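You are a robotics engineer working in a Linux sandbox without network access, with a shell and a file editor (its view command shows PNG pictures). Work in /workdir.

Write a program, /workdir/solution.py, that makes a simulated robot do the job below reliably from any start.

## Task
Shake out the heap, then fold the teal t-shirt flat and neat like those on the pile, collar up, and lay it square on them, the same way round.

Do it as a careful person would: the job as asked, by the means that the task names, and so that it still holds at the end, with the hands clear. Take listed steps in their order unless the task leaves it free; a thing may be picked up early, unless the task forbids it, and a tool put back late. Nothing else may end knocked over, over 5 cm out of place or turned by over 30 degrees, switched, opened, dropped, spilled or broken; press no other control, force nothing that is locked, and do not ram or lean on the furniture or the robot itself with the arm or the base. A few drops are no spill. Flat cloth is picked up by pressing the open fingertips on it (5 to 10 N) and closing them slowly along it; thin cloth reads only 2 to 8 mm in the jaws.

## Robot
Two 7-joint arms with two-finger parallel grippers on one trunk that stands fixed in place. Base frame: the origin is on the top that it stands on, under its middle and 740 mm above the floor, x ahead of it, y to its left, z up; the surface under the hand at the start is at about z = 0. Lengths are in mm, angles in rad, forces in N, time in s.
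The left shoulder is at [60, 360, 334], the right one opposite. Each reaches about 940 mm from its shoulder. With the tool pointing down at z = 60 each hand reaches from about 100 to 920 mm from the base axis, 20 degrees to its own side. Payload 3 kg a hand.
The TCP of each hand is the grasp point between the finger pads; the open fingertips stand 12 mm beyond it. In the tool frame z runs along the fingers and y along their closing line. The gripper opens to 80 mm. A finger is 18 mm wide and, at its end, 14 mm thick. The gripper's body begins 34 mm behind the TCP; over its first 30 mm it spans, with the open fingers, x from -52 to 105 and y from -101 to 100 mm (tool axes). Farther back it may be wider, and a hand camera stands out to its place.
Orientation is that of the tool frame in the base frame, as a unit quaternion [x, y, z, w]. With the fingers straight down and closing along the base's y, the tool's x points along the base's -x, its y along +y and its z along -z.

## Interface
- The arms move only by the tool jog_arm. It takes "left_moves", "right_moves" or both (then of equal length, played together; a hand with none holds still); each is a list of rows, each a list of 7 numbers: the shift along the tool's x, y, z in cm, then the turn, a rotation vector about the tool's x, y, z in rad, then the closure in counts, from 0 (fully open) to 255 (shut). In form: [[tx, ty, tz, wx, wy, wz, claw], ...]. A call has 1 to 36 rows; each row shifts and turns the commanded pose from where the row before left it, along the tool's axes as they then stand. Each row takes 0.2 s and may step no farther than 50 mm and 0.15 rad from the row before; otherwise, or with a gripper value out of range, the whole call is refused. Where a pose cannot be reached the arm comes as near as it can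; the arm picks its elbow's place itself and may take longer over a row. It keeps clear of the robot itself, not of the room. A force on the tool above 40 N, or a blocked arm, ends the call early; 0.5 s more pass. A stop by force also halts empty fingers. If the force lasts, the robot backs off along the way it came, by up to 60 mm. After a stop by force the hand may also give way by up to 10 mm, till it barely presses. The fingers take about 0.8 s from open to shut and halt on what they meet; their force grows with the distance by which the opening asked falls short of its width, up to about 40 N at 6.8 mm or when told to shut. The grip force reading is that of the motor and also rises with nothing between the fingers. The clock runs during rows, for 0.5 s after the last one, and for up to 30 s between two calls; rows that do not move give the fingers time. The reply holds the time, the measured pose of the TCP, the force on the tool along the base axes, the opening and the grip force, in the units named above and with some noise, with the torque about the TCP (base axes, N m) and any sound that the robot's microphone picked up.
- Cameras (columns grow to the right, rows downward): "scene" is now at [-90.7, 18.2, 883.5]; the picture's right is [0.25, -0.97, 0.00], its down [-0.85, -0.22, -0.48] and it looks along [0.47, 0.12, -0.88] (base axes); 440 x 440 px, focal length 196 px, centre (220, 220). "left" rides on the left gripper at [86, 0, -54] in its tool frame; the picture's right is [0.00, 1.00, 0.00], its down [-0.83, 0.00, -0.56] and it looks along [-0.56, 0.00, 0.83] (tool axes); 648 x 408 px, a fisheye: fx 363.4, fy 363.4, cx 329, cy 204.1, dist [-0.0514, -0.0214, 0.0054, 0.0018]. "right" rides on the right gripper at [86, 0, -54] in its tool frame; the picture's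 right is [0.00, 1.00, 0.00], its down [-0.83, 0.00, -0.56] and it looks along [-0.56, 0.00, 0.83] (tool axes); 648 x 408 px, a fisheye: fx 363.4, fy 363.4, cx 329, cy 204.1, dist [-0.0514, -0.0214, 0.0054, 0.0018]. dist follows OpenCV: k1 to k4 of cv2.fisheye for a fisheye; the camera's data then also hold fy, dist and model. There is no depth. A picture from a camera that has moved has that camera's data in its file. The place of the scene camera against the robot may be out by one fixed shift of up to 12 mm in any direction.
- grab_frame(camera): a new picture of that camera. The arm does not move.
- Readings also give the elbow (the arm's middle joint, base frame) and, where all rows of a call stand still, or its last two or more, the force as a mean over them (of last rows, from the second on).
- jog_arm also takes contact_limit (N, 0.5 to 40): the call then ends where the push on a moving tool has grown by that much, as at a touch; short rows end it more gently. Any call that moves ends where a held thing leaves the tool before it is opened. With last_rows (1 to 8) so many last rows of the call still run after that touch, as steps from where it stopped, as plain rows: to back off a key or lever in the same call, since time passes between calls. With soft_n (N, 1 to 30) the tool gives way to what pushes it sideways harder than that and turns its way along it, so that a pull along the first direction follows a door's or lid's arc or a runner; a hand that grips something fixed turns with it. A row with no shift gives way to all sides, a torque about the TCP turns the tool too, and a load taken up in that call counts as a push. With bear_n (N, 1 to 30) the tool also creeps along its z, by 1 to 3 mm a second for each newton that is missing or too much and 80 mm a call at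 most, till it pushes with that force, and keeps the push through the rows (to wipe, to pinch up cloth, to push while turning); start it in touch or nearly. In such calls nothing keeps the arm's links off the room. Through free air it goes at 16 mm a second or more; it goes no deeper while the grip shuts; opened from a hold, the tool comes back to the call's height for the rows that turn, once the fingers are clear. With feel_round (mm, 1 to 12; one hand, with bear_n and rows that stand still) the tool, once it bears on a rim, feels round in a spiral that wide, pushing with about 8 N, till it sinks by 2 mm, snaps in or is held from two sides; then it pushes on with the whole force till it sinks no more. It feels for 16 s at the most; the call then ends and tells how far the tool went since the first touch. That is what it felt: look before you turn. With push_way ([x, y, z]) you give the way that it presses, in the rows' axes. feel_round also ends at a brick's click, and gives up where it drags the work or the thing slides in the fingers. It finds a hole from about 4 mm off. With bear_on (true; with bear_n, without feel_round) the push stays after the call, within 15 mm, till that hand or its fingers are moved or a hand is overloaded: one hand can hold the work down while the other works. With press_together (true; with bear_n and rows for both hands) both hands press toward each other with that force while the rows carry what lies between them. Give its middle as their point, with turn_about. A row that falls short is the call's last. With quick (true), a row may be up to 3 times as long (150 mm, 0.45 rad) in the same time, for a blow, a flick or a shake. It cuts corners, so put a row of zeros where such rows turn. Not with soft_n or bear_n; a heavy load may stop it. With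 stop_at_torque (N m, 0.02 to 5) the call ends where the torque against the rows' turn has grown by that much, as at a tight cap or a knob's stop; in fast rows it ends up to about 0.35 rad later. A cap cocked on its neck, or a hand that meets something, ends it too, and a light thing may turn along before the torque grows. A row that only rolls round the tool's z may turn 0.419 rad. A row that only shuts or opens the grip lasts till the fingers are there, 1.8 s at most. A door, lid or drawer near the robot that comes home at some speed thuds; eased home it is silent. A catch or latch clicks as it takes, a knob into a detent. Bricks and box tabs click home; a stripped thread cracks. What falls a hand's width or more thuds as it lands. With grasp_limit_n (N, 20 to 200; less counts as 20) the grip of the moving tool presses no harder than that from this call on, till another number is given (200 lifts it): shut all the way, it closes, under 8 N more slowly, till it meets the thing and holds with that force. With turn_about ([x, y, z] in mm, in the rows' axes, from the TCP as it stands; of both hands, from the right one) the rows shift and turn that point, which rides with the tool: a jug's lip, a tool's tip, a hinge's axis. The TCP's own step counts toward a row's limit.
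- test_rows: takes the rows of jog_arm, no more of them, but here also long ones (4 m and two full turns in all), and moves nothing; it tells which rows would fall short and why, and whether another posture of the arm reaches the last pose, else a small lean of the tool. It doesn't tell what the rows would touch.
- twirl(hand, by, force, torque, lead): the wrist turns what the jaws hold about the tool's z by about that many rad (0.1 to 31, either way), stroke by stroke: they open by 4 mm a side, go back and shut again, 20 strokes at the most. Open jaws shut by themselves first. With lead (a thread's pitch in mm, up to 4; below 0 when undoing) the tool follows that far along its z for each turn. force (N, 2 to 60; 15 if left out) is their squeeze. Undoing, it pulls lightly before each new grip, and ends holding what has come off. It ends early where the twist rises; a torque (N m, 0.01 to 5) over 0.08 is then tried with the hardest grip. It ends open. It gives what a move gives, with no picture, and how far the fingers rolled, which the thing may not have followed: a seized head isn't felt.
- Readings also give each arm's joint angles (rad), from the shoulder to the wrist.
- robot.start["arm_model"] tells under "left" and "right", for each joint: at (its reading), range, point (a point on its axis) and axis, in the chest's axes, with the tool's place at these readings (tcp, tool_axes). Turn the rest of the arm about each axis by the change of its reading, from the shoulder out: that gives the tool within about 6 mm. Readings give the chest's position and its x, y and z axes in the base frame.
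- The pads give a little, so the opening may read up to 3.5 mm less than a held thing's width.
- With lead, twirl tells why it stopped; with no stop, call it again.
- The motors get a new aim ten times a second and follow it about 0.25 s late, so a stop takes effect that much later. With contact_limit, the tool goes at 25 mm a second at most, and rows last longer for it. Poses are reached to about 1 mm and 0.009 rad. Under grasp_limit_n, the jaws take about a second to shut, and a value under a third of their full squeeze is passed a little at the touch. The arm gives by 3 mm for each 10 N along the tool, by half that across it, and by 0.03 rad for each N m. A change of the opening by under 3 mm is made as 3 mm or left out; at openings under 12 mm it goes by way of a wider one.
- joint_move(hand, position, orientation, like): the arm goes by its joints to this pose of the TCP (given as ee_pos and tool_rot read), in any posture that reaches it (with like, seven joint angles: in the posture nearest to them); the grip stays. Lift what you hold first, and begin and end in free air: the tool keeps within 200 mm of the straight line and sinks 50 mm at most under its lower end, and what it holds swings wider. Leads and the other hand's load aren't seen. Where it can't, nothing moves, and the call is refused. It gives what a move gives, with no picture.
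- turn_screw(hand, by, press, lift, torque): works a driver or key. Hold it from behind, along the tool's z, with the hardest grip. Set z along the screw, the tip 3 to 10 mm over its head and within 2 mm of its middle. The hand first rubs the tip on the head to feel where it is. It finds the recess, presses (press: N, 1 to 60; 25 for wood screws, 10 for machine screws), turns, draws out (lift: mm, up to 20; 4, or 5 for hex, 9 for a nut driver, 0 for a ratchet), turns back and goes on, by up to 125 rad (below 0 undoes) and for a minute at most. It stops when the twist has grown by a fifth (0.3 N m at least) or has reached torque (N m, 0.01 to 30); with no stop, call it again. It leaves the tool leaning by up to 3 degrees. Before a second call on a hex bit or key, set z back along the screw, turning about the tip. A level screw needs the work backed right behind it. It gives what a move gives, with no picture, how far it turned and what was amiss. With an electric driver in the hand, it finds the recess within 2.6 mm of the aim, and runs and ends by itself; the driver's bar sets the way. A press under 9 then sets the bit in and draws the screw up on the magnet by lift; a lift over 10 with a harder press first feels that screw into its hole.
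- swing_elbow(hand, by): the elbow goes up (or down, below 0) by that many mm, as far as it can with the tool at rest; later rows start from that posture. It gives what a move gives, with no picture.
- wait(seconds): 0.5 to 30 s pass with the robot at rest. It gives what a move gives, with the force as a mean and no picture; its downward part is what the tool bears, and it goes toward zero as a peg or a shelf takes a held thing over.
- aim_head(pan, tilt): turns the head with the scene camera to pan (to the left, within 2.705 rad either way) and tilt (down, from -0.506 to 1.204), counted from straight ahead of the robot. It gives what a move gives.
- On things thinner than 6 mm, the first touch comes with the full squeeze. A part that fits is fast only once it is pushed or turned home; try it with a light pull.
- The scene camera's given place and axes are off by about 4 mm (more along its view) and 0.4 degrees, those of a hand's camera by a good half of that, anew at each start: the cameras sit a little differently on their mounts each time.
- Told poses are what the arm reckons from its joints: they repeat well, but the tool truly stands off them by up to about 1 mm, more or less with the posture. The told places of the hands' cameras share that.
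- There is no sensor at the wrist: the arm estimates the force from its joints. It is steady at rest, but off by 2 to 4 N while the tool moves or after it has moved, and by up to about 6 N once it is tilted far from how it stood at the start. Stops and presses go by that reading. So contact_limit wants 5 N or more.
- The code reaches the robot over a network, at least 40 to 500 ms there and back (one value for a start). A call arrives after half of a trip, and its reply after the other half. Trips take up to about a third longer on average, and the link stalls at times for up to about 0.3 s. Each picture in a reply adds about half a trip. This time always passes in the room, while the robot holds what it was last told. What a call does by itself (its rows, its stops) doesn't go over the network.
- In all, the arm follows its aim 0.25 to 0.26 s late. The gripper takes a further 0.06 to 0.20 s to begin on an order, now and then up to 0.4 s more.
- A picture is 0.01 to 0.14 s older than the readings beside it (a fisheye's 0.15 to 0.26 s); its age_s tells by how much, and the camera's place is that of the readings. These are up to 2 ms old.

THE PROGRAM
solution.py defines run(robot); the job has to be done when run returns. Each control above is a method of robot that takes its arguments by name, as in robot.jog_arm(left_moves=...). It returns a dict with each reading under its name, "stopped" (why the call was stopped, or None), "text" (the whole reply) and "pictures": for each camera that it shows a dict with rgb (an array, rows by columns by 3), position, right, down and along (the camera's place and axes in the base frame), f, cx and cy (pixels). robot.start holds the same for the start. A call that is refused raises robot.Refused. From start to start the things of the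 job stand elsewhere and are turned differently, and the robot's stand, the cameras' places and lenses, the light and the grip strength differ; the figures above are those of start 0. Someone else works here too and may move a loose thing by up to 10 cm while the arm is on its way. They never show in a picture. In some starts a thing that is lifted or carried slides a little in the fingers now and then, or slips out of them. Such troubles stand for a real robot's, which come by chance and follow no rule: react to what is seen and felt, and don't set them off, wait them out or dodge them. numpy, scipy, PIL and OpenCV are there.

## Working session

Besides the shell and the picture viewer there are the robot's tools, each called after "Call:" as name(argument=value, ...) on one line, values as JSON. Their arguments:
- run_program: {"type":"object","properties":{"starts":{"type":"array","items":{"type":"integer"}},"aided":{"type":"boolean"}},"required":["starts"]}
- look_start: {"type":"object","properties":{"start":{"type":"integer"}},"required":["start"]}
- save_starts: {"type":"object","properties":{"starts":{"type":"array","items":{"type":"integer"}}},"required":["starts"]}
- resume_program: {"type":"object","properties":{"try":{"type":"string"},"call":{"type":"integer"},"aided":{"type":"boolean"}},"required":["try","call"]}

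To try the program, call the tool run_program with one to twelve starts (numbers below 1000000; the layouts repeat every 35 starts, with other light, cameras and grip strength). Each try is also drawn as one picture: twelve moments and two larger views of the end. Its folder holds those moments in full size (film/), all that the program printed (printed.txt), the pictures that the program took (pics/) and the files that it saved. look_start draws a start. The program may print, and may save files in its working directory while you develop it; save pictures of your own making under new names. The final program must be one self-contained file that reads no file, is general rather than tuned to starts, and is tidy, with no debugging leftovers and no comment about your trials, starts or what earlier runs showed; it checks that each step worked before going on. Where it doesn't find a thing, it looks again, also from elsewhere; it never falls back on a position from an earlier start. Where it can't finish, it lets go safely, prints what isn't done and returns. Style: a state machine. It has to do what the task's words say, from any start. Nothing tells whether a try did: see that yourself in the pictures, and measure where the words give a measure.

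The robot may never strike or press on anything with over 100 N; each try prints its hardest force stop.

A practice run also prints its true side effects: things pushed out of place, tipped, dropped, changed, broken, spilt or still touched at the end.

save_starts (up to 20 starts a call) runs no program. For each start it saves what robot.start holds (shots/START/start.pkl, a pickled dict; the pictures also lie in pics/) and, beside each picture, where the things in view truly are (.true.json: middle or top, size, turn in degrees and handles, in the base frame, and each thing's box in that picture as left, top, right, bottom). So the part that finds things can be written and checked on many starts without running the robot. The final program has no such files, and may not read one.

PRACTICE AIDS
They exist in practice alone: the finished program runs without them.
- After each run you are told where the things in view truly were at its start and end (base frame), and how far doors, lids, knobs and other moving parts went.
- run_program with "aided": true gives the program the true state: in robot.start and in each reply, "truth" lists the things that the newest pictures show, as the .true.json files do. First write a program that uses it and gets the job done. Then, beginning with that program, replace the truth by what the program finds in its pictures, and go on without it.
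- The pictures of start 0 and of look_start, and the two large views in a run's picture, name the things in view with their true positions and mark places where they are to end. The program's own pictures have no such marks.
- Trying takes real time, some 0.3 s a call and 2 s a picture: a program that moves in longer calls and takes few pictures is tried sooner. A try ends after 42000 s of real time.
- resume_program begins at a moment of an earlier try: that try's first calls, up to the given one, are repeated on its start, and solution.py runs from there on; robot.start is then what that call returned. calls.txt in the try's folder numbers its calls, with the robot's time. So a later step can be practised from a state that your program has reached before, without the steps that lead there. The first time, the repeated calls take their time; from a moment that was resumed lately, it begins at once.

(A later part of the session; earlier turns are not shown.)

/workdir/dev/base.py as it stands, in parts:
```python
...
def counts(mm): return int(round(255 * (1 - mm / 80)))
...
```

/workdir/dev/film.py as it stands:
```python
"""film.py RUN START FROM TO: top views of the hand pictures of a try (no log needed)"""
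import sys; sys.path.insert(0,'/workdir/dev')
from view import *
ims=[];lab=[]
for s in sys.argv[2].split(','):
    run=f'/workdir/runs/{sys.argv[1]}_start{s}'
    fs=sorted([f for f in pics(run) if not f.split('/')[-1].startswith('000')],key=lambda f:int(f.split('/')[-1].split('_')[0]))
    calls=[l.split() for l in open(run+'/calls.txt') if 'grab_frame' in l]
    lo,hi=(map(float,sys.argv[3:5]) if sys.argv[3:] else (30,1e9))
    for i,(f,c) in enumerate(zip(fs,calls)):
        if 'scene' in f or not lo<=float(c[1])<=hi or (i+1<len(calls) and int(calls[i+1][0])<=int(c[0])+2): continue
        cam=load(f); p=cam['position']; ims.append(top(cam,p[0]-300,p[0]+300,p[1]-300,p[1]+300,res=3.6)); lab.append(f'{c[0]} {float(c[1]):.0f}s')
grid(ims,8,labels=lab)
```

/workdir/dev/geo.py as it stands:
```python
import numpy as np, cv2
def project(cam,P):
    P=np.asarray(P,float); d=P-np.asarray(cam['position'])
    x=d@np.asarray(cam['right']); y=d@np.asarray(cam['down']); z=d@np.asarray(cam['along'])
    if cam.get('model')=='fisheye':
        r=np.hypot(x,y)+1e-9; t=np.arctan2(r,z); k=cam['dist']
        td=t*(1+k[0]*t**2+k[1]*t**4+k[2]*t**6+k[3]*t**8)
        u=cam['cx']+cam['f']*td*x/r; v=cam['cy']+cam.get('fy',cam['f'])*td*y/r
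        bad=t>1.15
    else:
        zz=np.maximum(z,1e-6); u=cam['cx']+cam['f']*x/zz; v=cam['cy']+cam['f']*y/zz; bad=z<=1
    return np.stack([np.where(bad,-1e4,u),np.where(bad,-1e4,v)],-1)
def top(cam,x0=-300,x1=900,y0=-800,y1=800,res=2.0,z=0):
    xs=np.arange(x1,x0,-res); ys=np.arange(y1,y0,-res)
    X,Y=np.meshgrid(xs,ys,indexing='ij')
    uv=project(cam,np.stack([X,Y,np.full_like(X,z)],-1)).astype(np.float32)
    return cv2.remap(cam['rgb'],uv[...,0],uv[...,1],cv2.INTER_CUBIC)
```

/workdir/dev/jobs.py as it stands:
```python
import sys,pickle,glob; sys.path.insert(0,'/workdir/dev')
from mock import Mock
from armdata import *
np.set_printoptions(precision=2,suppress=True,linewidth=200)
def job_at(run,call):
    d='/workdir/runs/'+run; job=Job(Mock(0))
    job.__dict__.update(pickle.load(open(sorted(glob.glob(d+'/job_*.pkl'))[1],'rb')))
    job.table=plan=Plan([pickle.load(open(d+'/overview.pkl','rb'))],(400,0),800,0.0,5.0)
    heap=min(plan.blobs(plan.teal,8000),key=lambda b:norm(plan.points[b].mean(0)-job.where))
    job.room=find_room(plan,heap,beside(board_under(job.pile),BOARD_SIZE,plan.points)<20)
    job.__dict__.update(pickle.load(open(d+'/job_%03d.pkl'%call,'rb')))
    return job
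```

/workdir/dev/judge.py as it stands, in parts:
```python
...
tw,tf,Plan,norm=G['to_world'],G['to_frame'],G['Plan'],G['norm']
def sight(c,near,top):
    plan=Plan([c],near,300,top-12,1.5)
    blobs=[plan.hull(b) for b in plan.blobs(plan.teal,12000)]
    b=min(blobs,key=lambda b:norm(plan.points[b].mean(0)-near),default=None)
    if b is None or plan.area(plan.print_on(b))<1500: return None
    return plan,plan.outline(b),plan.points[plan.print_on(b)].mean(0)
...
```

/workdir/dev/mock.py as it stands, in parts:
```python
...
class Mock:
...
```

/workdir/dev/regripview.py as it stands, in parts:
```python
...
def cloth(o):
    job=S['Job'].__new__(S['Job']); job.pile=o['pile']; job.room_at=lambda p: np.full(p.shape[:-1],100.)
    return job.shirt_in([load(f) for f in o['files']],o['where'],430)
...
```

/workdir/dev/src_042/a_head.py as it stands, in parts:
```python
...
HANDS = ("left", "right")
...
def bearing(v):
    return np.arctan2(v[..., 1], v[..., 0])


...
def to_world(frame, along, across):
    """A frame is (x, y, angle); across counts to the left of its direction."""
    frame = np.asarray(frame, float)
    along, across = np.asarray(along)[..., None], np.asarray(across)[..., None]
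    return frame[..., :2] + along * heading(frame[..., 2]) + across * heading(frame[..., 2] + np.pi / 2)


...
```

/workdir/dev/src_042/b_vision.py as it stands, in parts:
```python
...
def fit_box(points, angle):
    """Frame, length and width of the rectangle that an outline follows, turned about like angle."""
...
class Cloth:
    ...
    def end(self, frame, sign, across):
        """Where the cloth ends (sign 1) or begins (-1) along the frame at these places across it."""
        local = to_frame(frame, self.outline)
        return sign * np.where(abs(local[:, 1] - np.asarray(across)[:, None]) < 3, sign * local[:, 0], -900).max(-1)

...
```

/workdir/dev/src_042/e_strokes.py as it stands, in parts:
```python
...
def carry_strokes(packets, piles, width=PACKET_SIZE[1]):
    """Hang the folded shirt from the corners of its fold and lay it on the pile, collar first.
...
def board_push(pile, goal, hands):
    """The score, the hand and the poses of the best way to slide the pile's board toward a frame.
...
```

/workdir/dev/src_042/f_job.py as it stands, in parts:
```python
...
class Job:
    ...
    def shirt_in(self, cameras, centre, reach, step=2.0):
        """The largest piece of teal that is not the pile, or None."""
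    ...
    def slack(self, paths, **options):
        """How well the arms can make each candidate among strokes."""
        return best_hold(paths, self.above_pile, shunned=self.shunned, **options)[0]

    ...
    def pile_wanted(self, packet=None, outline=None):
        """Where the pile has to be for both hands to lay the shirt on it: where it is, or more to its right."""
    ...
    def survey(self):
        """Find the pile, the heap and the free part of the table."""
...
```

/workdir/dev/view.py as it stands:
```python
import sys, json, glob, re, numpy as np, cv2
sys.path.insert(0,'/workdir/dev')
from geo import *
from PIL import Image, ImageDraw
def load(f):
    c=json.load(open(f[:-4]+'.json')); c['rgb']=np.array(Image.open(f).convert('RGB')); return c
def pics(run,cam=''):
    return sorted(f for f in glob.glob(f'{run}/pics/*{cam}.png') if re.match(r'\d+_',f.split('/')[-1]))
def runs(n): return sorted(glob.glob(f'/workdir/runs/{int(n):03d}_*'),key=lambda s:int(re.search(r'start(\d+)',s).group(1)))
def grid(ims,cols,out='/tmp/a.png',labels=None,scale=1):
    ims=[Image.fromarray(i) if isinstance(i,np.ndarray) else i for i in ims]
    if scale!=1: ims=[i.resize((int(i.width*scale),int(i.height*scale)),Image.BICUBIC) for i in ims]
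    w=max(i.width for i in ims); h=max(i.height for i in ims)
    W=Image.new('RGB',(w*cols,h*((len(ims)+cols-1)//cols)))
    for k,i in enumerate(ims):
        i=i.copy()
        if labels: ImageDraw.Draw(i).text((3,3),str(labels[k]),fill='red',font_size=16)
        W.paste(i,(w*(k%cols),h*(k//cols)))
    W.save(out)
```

View /tmp/b.png

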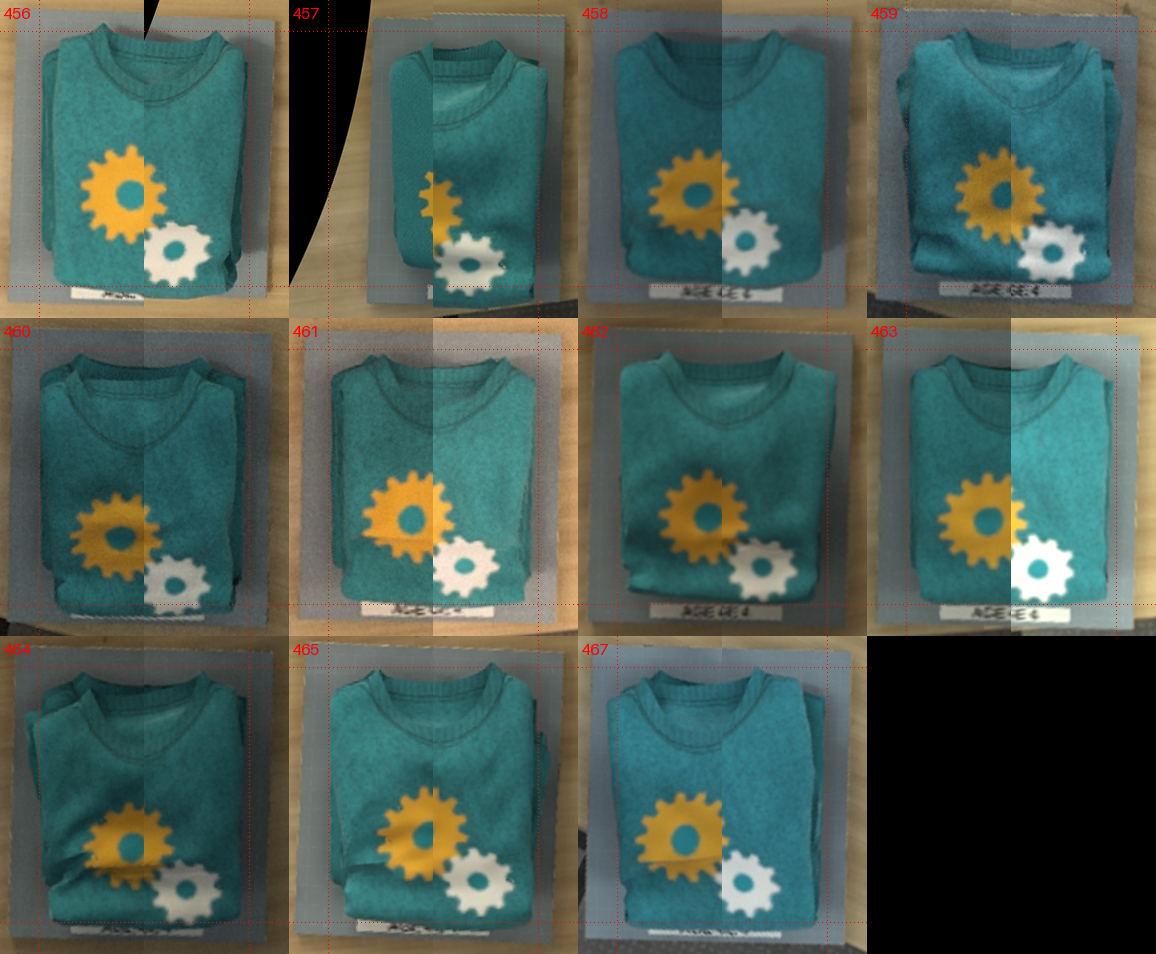

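View /tmp/a.png

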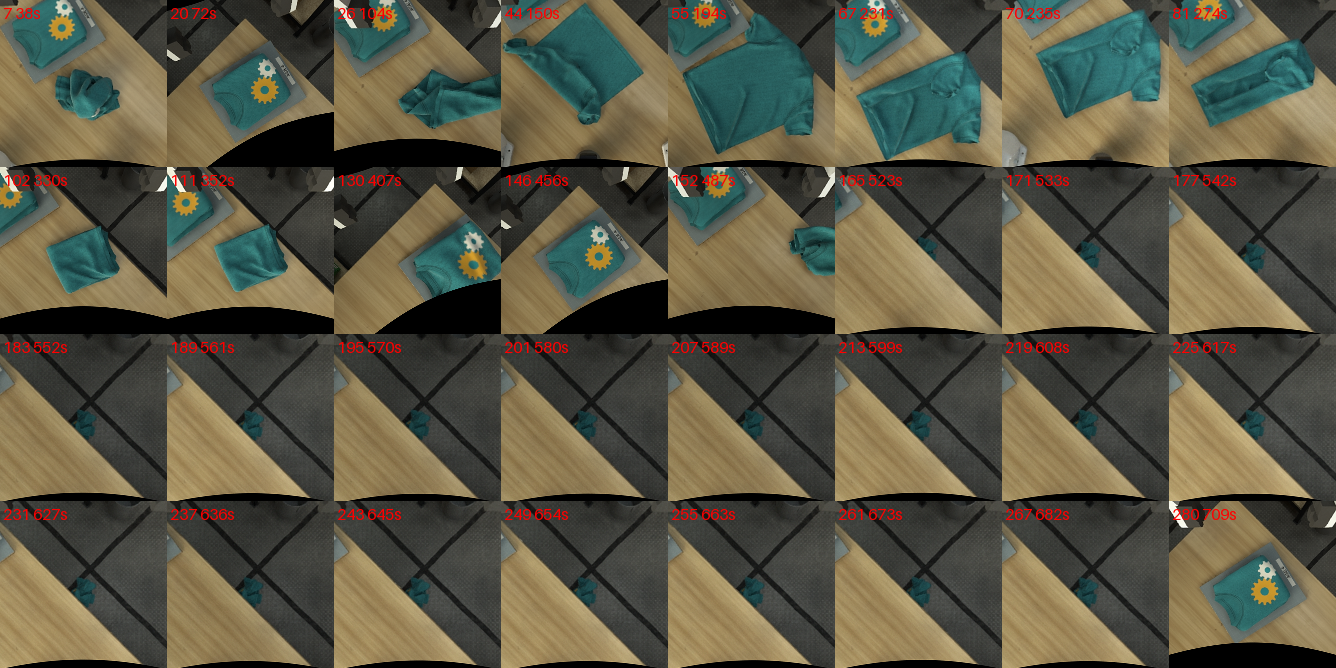

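```bash
cd /workdir && sed -n 122,168p runs/043_start457/calls.txt | tr '\n' ';'; echo; sed -i 's/res=3.6/res=4.6/; s/grid(ims,8/grid(ims,11/' dev/film.py; python3 dev/film.py 043 467 100 3970; python3 - <<'EOF'
import sys; sys.path.insert(0,'/workdir/dev')
from view import *
run='/workdir/runs/043_start457'
fs=sorted([f for f in pics(run) if not f.split('/')[-1].startswith('000')],key=lambda f:int(f.split('/')[-1].split('_')[0]))
calls=[l.split() for l in open(run+'/calls.txt') if 'grab_frame' in l]
for f,c in zip(fs,calls):
    if 105<int(c[0])<166:
        j=json.load(open(f[:-4]+'.json')); print(c[0],c[1],f.split('/')[-1],j['position'],np.round(j['along'],2),j.get('age_s'))
EOF
```

```text
122 386.0 s jog_arm;123 392.6 s jog_arm;124 394.6 s jog_arm;125 399.5 s jog_arm;126 400.6 s aim_head;127 400.8 s grab_frame;128 404.6 s jog_arm;129 406.9 s joint_move;130 407.0 s grab_frame;131 412.0 s jog_arm;132 412.2 s test_rows;133 413.1 s jog_arm;134 414.3 s jog_arm;135 422.2 s jog_arm;136 430.1 s jog_arm;137 437.7 s jog_arm;138 438.5 s jog_arm;139 443.0 s jog_arm;140 446.3 s jog_arm;141 447.9 s jog_arm;142 449.2 s jog_arm;143 451.4 s jog_arm;144 453.5 s jog_arm;145 455.8 s jog_arm;146 456.0 s grab_frame;147 473.2 s jog_arm;148 476.5 s jog_arm;149 478.7 s jog_arm;150 482.6 s jog_arm;151 486.6 s jog_arm;152 486.8 s grab_frame;153 489.9 s jog_arm;154 492.0 s jog_arm;155 497.7 s jog_arm;156 506.0 s jog_arm;157 507.2 s jog_arm;158 508.1 s jog_arm;159 510.2 s jog_arm;160 512.3 s jog_arm;161 514.2 s jog_arm;162 517.6 s joint_move;163 519.3 s joint_move;164 522.8 s jog_arm;165 523.0 s grab_frame;166 524.4 s jog_arm;167 525.2 s jog_arm;168 526.1 s joint_move;
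109 349.4 138_left.png [632.3, 173.6, 450.4] [ 0.14  0.06 -0.99] 0.237
111 352.0 140_left.png [461.3, -84.6, 450.3] [ 0.15 -0.   -0.99] 0.212
127 400.8 158_scene.png [-79.4, 0.0, 892.7] [ 0.58  0.   -0.81] 0.043
130 407.0 161_left.png [663.8, 284.6, 389.2] [ 0.13  0.06 -0.99] 0.233
146 456.0 179_left.png [670.2, 202.6, 391.4] [ 0.13  0.07 -0.99] 0.227
152 486.8 186_left.png [438.8, 49.6, 425.8] [ 0.14  0.01 -0.99] 0.241
165 523.0 200_right.png [464.0, -191.1, 599.9] [ 0.14  0.   -0.99] 0.212
```

View /tmp/a.png

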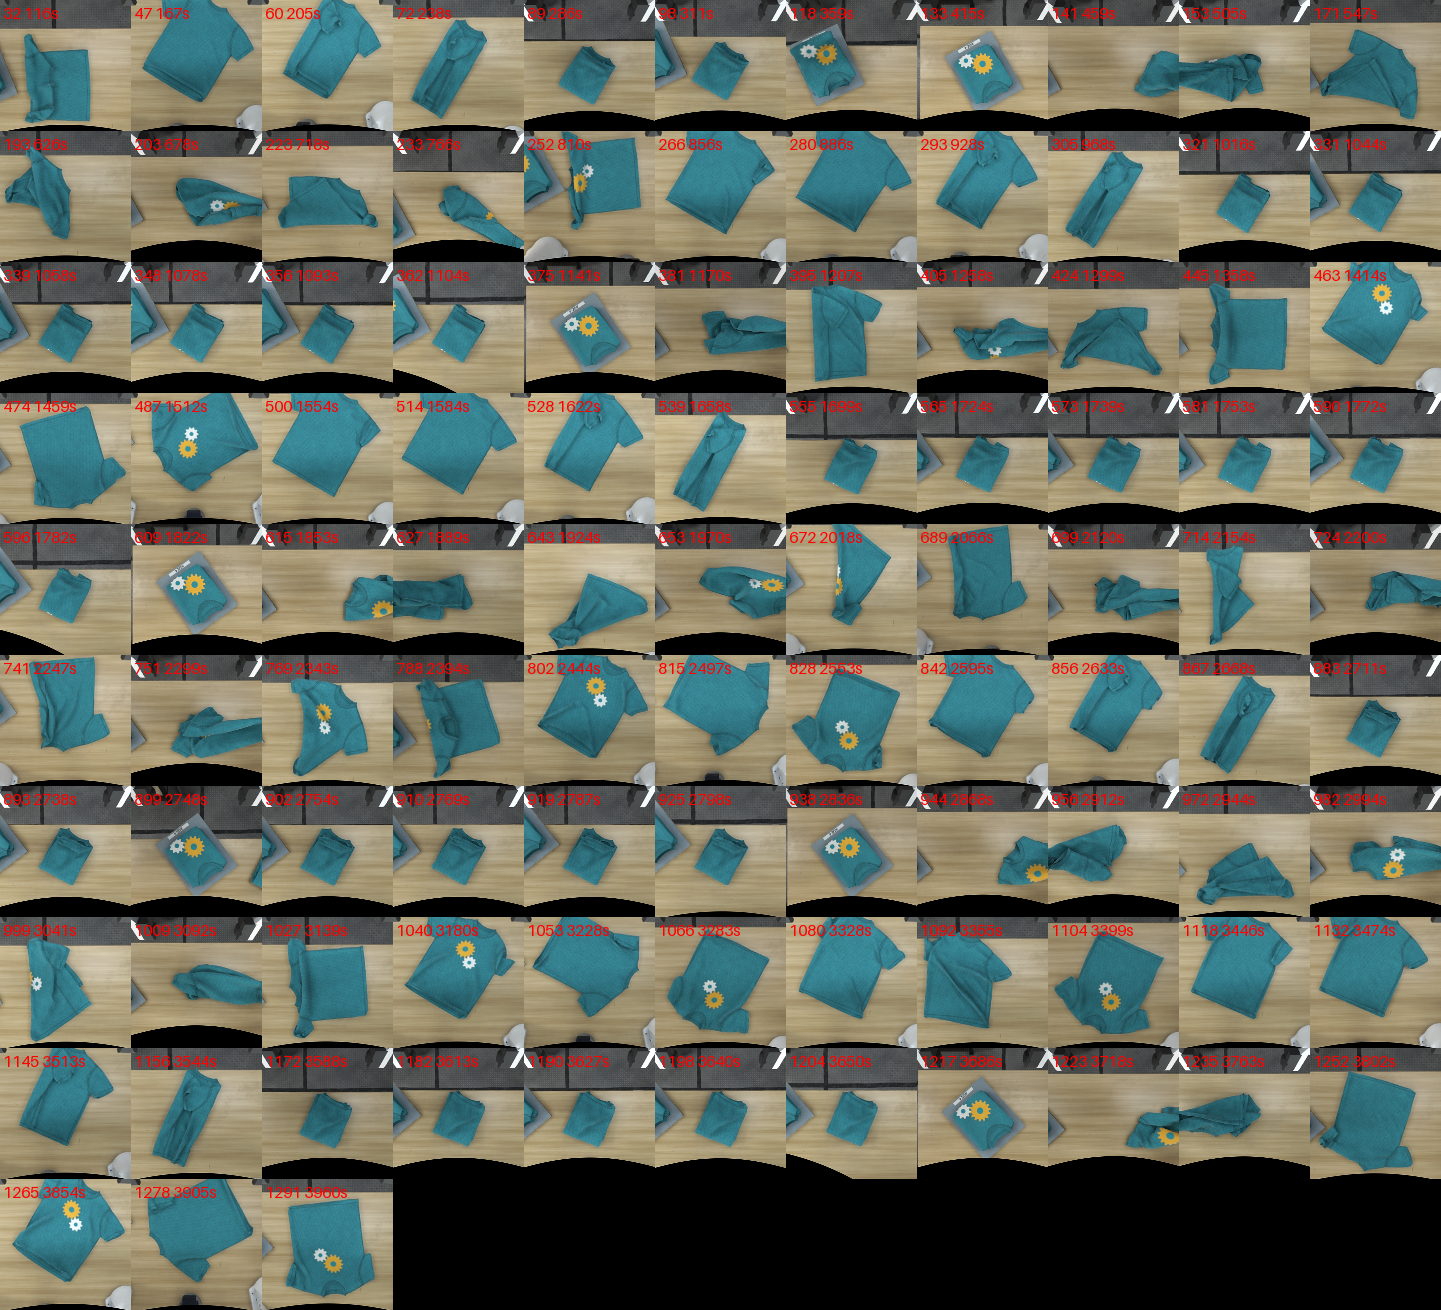

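```bash
cd /workdir && grep -vE "^[0-9]+ [0-9.]+ s [a-z_]+$" runs/043_start46[57]/calls.txt | head; sed -n 322,362p runs/043_start467/calls.txt | tr '\n' ';'; cat > /tmp/c467.py <<'EOF'
import sys; sys.path.insert(0,'/workdir/dev')
from jobs import *
from view import load,pics
import judge
np.set_printoptions(precision=2,suppress=True,linewidth=200)
run='/workdir/runs/043_start467'
fs=sorted([f for f in pics(run) if not f.split('/')[-1].startswith('000')],key=lambda f:int(f.split('/')[-1].split('_')[0]))
calls=[int(l.split()[0]) for l in open(run+'/calls.txt') if 'grab_frame' in l]
job=Job(Mock(12)); job.survey(); print('home',job.pile,'place',job.places[0][0],job.places[1][0],'wanted',job.pile_wanted())
for k in (89,98,321,331,555,565,1172,1182):
    i=calls.index(k)
    s=judge.sight(load(fs[i-1]),np.array(load(fs[i-1])['position'][:2]),51)
    job.pile,*size=fit_box(s[1],bearing(s[2]-s[1].mean(0)))
    c=load(fs[i]); job.cloth=cloth=job.shirt_in([c],np.array(c['position'][:2]),430)
    frame,*size=fit_box(cloth.outline,-0.55); job.frame=frame
    fold=np.median(cloth.end(frame,-1,np.arange(-70,71,10))); P=np.r_[to_world(frame,fold,0),frame[2]]
    out=[]
    for b in (0,1,2):
        job.counts['balks']=b; job.counts['pushes']=int(k in (98,331,565,1182)); out.append(job.pile_wanted(P,cloth.outline)[:2].round())
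    print(k,'pile',job.pile,'packet',P,np.round(size),'slack',job.slack(carry_strokes(P[None],job.pile[None]),hands=HANDS),'wanted',*out,'push',[round(board_push(job.pile,np.r_[o,job.pile[2]],HANDS)[0]) for o in out if norm(o-job.pile[:2])>5],flush=True)
EOF
python3 /tmp/c467.py
```

```text
322 1020.6 s jog_arm;323 1023.1 s jog_arm;324 1024.4 s jog_arm;325 1030.4 s jog_arm;326 1032.5 s jog_arm;327 1036.8 s jog_arm;328 1039.5 s joint_move;329 1039.6 s grab_frame;330 1043.6 s jog_arm;331 1043.8 s grab_frame;332 1046.2 s jog_arm;333 1047.0 s jog_arm;334 1048.1 s joint_move;335 1050.7 s joint_move;336 1053.5 s jog_arm;337 1053.7 s grab_frame;338 1057.7 s jog_arm;339 1057.8 s grab_frame;340 1062.0 s jog_arm;341 1063.8 s jog_arm;342 1065.8 s jog_arm;343 1067.9 s jog_arm;344 1070.0 s jog_arm;345 1073.5 s jog_arm;346 1073.7 s grab_frame;347 1077.9 s jog_arm;348 1078.0 s grab_frame;349 1080.2 s jog_arm;350 1081.1 s jog_arm;351 1082.6 s joint_move;352 1085.2 s joint_move;353 1088.9 s jog_arm;354 1089.1 s grab_frame;355 1093.3 s jog_arm;356 1093.4 s grab_frame;357 1095.6 s jog_arm;358 1096.5 s jog_arm;359 1097.4 s joint_move;360 1100.0 s joint_move;361 1103.9 s jog_arm;362 1104.0 s grab_frame;home [416.62 460.89   0.4 ] place [230.68  23.76  -0.55] 18.416135558284576 wanted [518.72 221.77   0.4 ]
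89 pile [419.54 461.32   0.41] packet [383.05 -59.63  -0.52] [221. 187.] slack [-171.37] wanted [531. 204.] [531. 204.] [531. 204.] push [17, 17, 17]
98 pile [535.49 207.67   0.46] packet [383.49 -60.64  -0.52] [222. 188.] slack [-20.87] wanted [535. 208.] [535. 208.] [567. 179.] push [17]
321 pile [408.9  457.4    0.53] packet [408.18 -68.85  -0.56] [220. 170.] slack [-201.03] wanted [561. 199.] [561. 199.] [561. 199.] push [17, 17, 17]
331 pile [550.82 216.11   0.53] packet [407.69 -68.97  -0.56] [220. 170.] slack [-71.17] wanted [551. 216.] [571. 182.] [571. 182.] push [17, 17]
555 pile [399.25 454.     0.61] packet [416.19 -71.9   -0.47] [224. 173.] slack [-213.57] wanted [548. 240.] [548. 240.] [548. 240.] push [17, 17, 17]
565 pile [551.41 244.17   0.64] packet [415.89 -72.73  -0.46] [223. 174.] slack [-133.4] wanted [551. 244.] [575. 212.] [575. 212.] push [17, 17]
1172 pile [403.03 452.85   0.68] packet [403.04 -33.45  -0.4 ] [214. 181.] slack [-244.29] wanted [554. 266.] [554. 266.] [554. 266.] push [17, 17, 17]
1182 pile [545.21 285.61   0.72] packet [403.78 -34.25  -0.4 ] [213. 181.] slack [-201.8] wanted [545. 286.] [572. 256.] [572. 256.] push [17, 17]
```

```bash
cd /workdir && python3 dev/film.py 043 465,459 100 2520
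```

```text
(no output)
```

View /tmp/a.png

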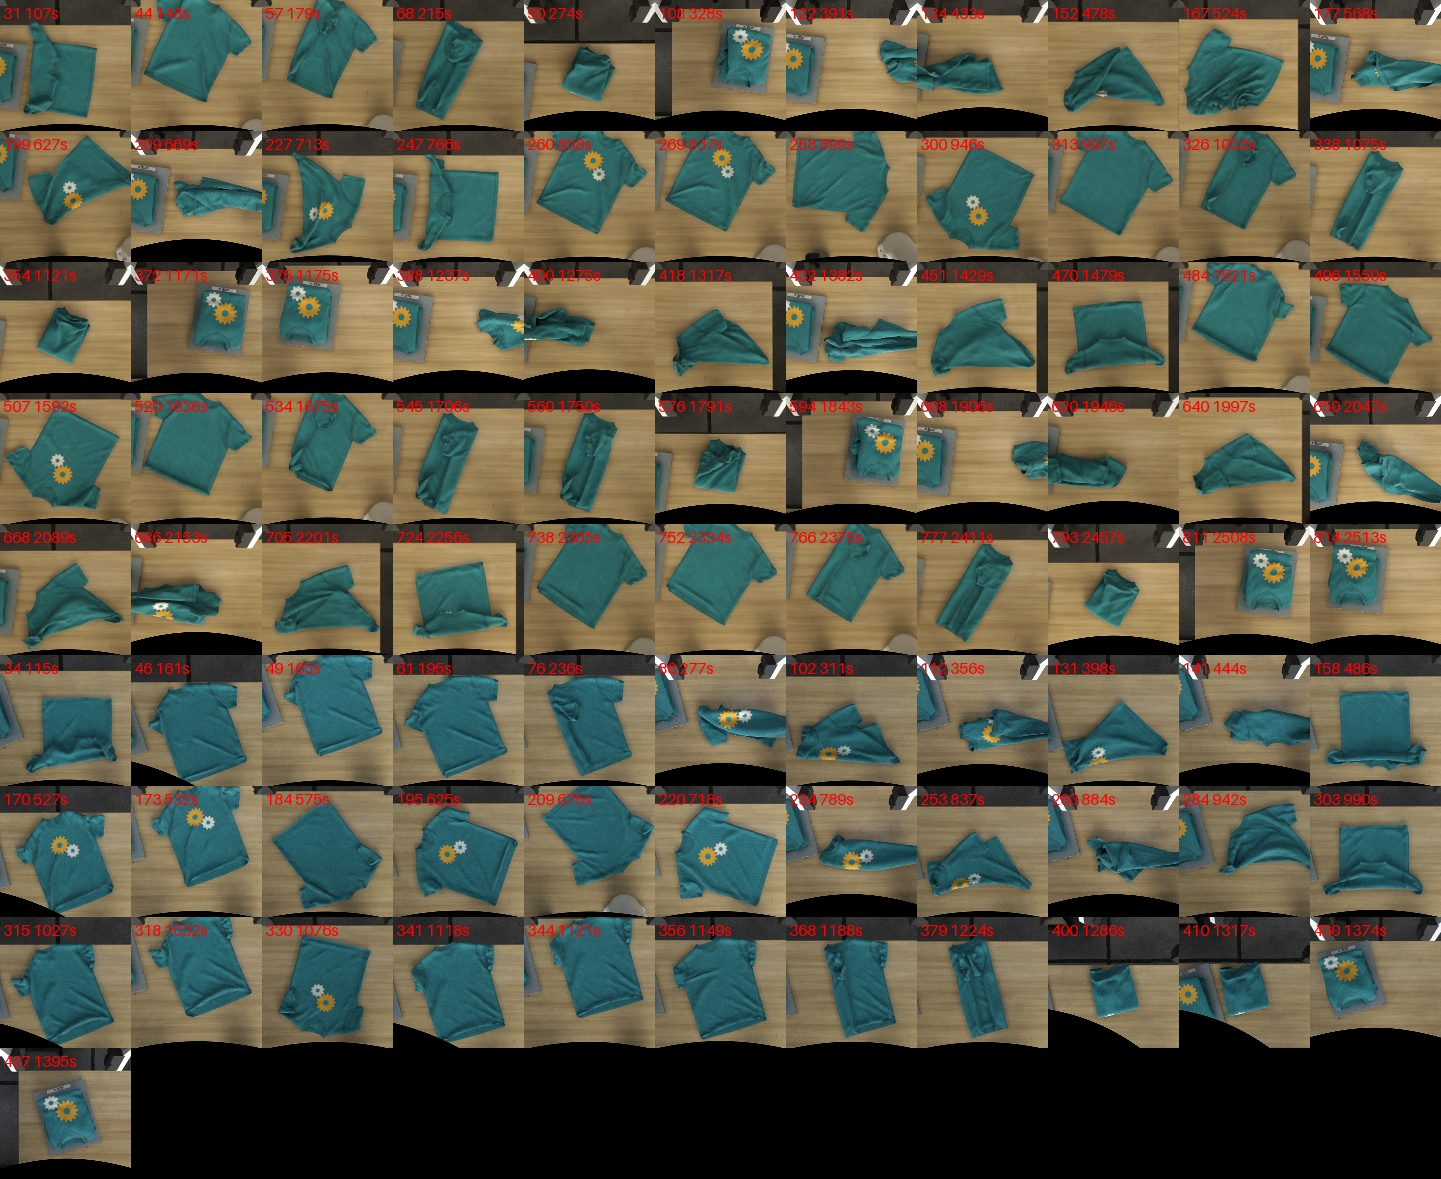

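```bash
cd /workdir && cat src/a_head.py && wc -l src/*.py && cat dev/build.sh dev/ed.py
```

```text
"""Shake out the heaped t-shirt, fold it like those on the pile and lay it on them.

A state machine: each state makes one move with the cloth or looks at its result, and
names the next state. The straight way runs down the left; a check that fails leads right.

    survey
    pick_up, make_room, shake, take_far_tip, spread
    assess ................ regrip, or pick_up anew
    turn_over
    assess ................ brush_sleeve, or turn_over again
    fold_side (twice)
    check_sides ........... tuck, or assess
    fold_half
    check_packet .......... pick_up anew
    bring_pile, carry
    check_pile ............ take_off, and shake anew
    return_pile

A trouble in any state leads to recover, and too many of them to give_up.
Lengths are in mm, angles in rad, all in the base frame.
"""
import collections
import contextlib
import itertools
import re

import cv2
import numpy as np
from scipy.spatial.transform import Rotation

HANDS = ("left", "right")
SIDE = {"left": 1, "right": -1}
OTHER = {"left": "right", "right": "left"}

# The shirt, lying flat. Its own frame starts in the middle of the hem and points to the collar.
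BODY_WIDTH = 314
BODY_LENGTH = 432
COLLAR_WIDTH = 94
NECKLINE = (56, 62)  # depth and half width
ARMPIT = 250
CUFF = (325, 225)

# The pile and its board. The pile's frame starts in its middle and points from the collar to the fold.
PILE_SIZE = (222, 184)
PILE_TOP = 51
PILE_NECK = (-98, -3)
BOARD_SIZE = (300, 240)
BOARD_MIDDLE = (8, -4)

MOST_STEPS = 260
MOST_TROUBLES = 18
LEEWAYS = ((21, 16), (22, 18), (23, 20), (25, 22))  # how far along and across the pile each laying may be off


class Trouble(Exception):
    """A step did not go as planned."""


class FellShort(Trouble):
    """An arm could not follow its way."""


class Jolt(Trouble):
    """A move was stopped by what the hand felt."""


class OutOfReach(Trouble):
    """The arms have no good way to make a move."""


UNREADABLE = (ValueError, IndexError, cv2.error)  # raised where a picture lacks the part that is to be measured


# ---------------------------------------------------------------- plane geometry

def heading(angle):
    return np.stack([np.cos(angle), np.sin(angle)], -1)


def bearing(v):
    return np.arctan2(v[..., 1], v[..., 0])


def norm(v):
    return np.linalg.norm(v, axis=-1)


def unit(v):
    return v / np.maximum(norm(v), 1e-9)[..., None]


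def wrap(angle, period=2 * np.pi):
    return (angle + period / 2) % period - period / 2


def to_world(frame, along, across):
    """A frame is (x, y, angle); across counts to the left of its direction."""
    frame = np.asarray(frame, float)
    along, across = np.asarray(along)[..., None], np.asarray(across)[..., None]
    return frame[..., :2] + along * heading(frame[..., 2]) + across * heading(frame[..., 2] + np.pi / 2)


def to_frame(frame, points):
    offset = np.asarray(points, float) - frame[:2]
    return np.stack([offset @ heading(frame[2]), offset @ heading(frame[2] + np.pi / 2)], -1)


def beside(frame, size, points):
    """How far points lie outside a rectangle of this size round the frame's origin."""
    return (abs(to_frame(frame, points[..., :2])) - np.divide(size, 2)).max(-1)


def slid(frame, distance, slant=0.0):
    """The frame moved to its left, by one distance or by each of many, and by a share of that ahead."""
    return np.insert(to_world(frame, slant * abs(distance), distance), 2, frame[2], -1)


def board_under(pile):
    return np.r_[to_world(pile, *BOARD_MIDDLE), pile[2]]
  119 src/a_head.py
  223 src/b_vision.py
  152 src/c_model.py
  219 src/d_arms.py
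  129 src/e_strokes.py
  758 src/f_job.py
 1600 total
#!/bin/bash
# build.sh [final]
cd /workdir
cat src/a_head.py src/b_vision.py src/c_model.py src/d_arms.py src/e_strokes.py src/f_job.py > solution.py
if [ "$1" != final ]; then python3 - <<'PY'
d=open('/workdir/dev/debug.py').read().replace('exec(open("/workdir/dev/exp.py").read())',open('/workdir/dev/exp.py').read())
open('/workdir/solution.py','a').write(d)
PY
fi
python3 -m py_compile solution.py && rm -rf __pycache__
class Ed:
    def __init__(s,name): s.p='/workdir/'+name; s.t=open(s.p).read()
    def rep(s,a,b):
        assert s.t.count(a)==1,(s.t.count(a),a)
        s.t=s.t.replace(a,b); return s
    def between(s,a,b,new):
        i=s.t.index(a); j=s.t.index(b,i); s.t=s.t[:i]+new+s.t[j:]; return s
    def save(s): open(s.p,'w').write(s.t)
```

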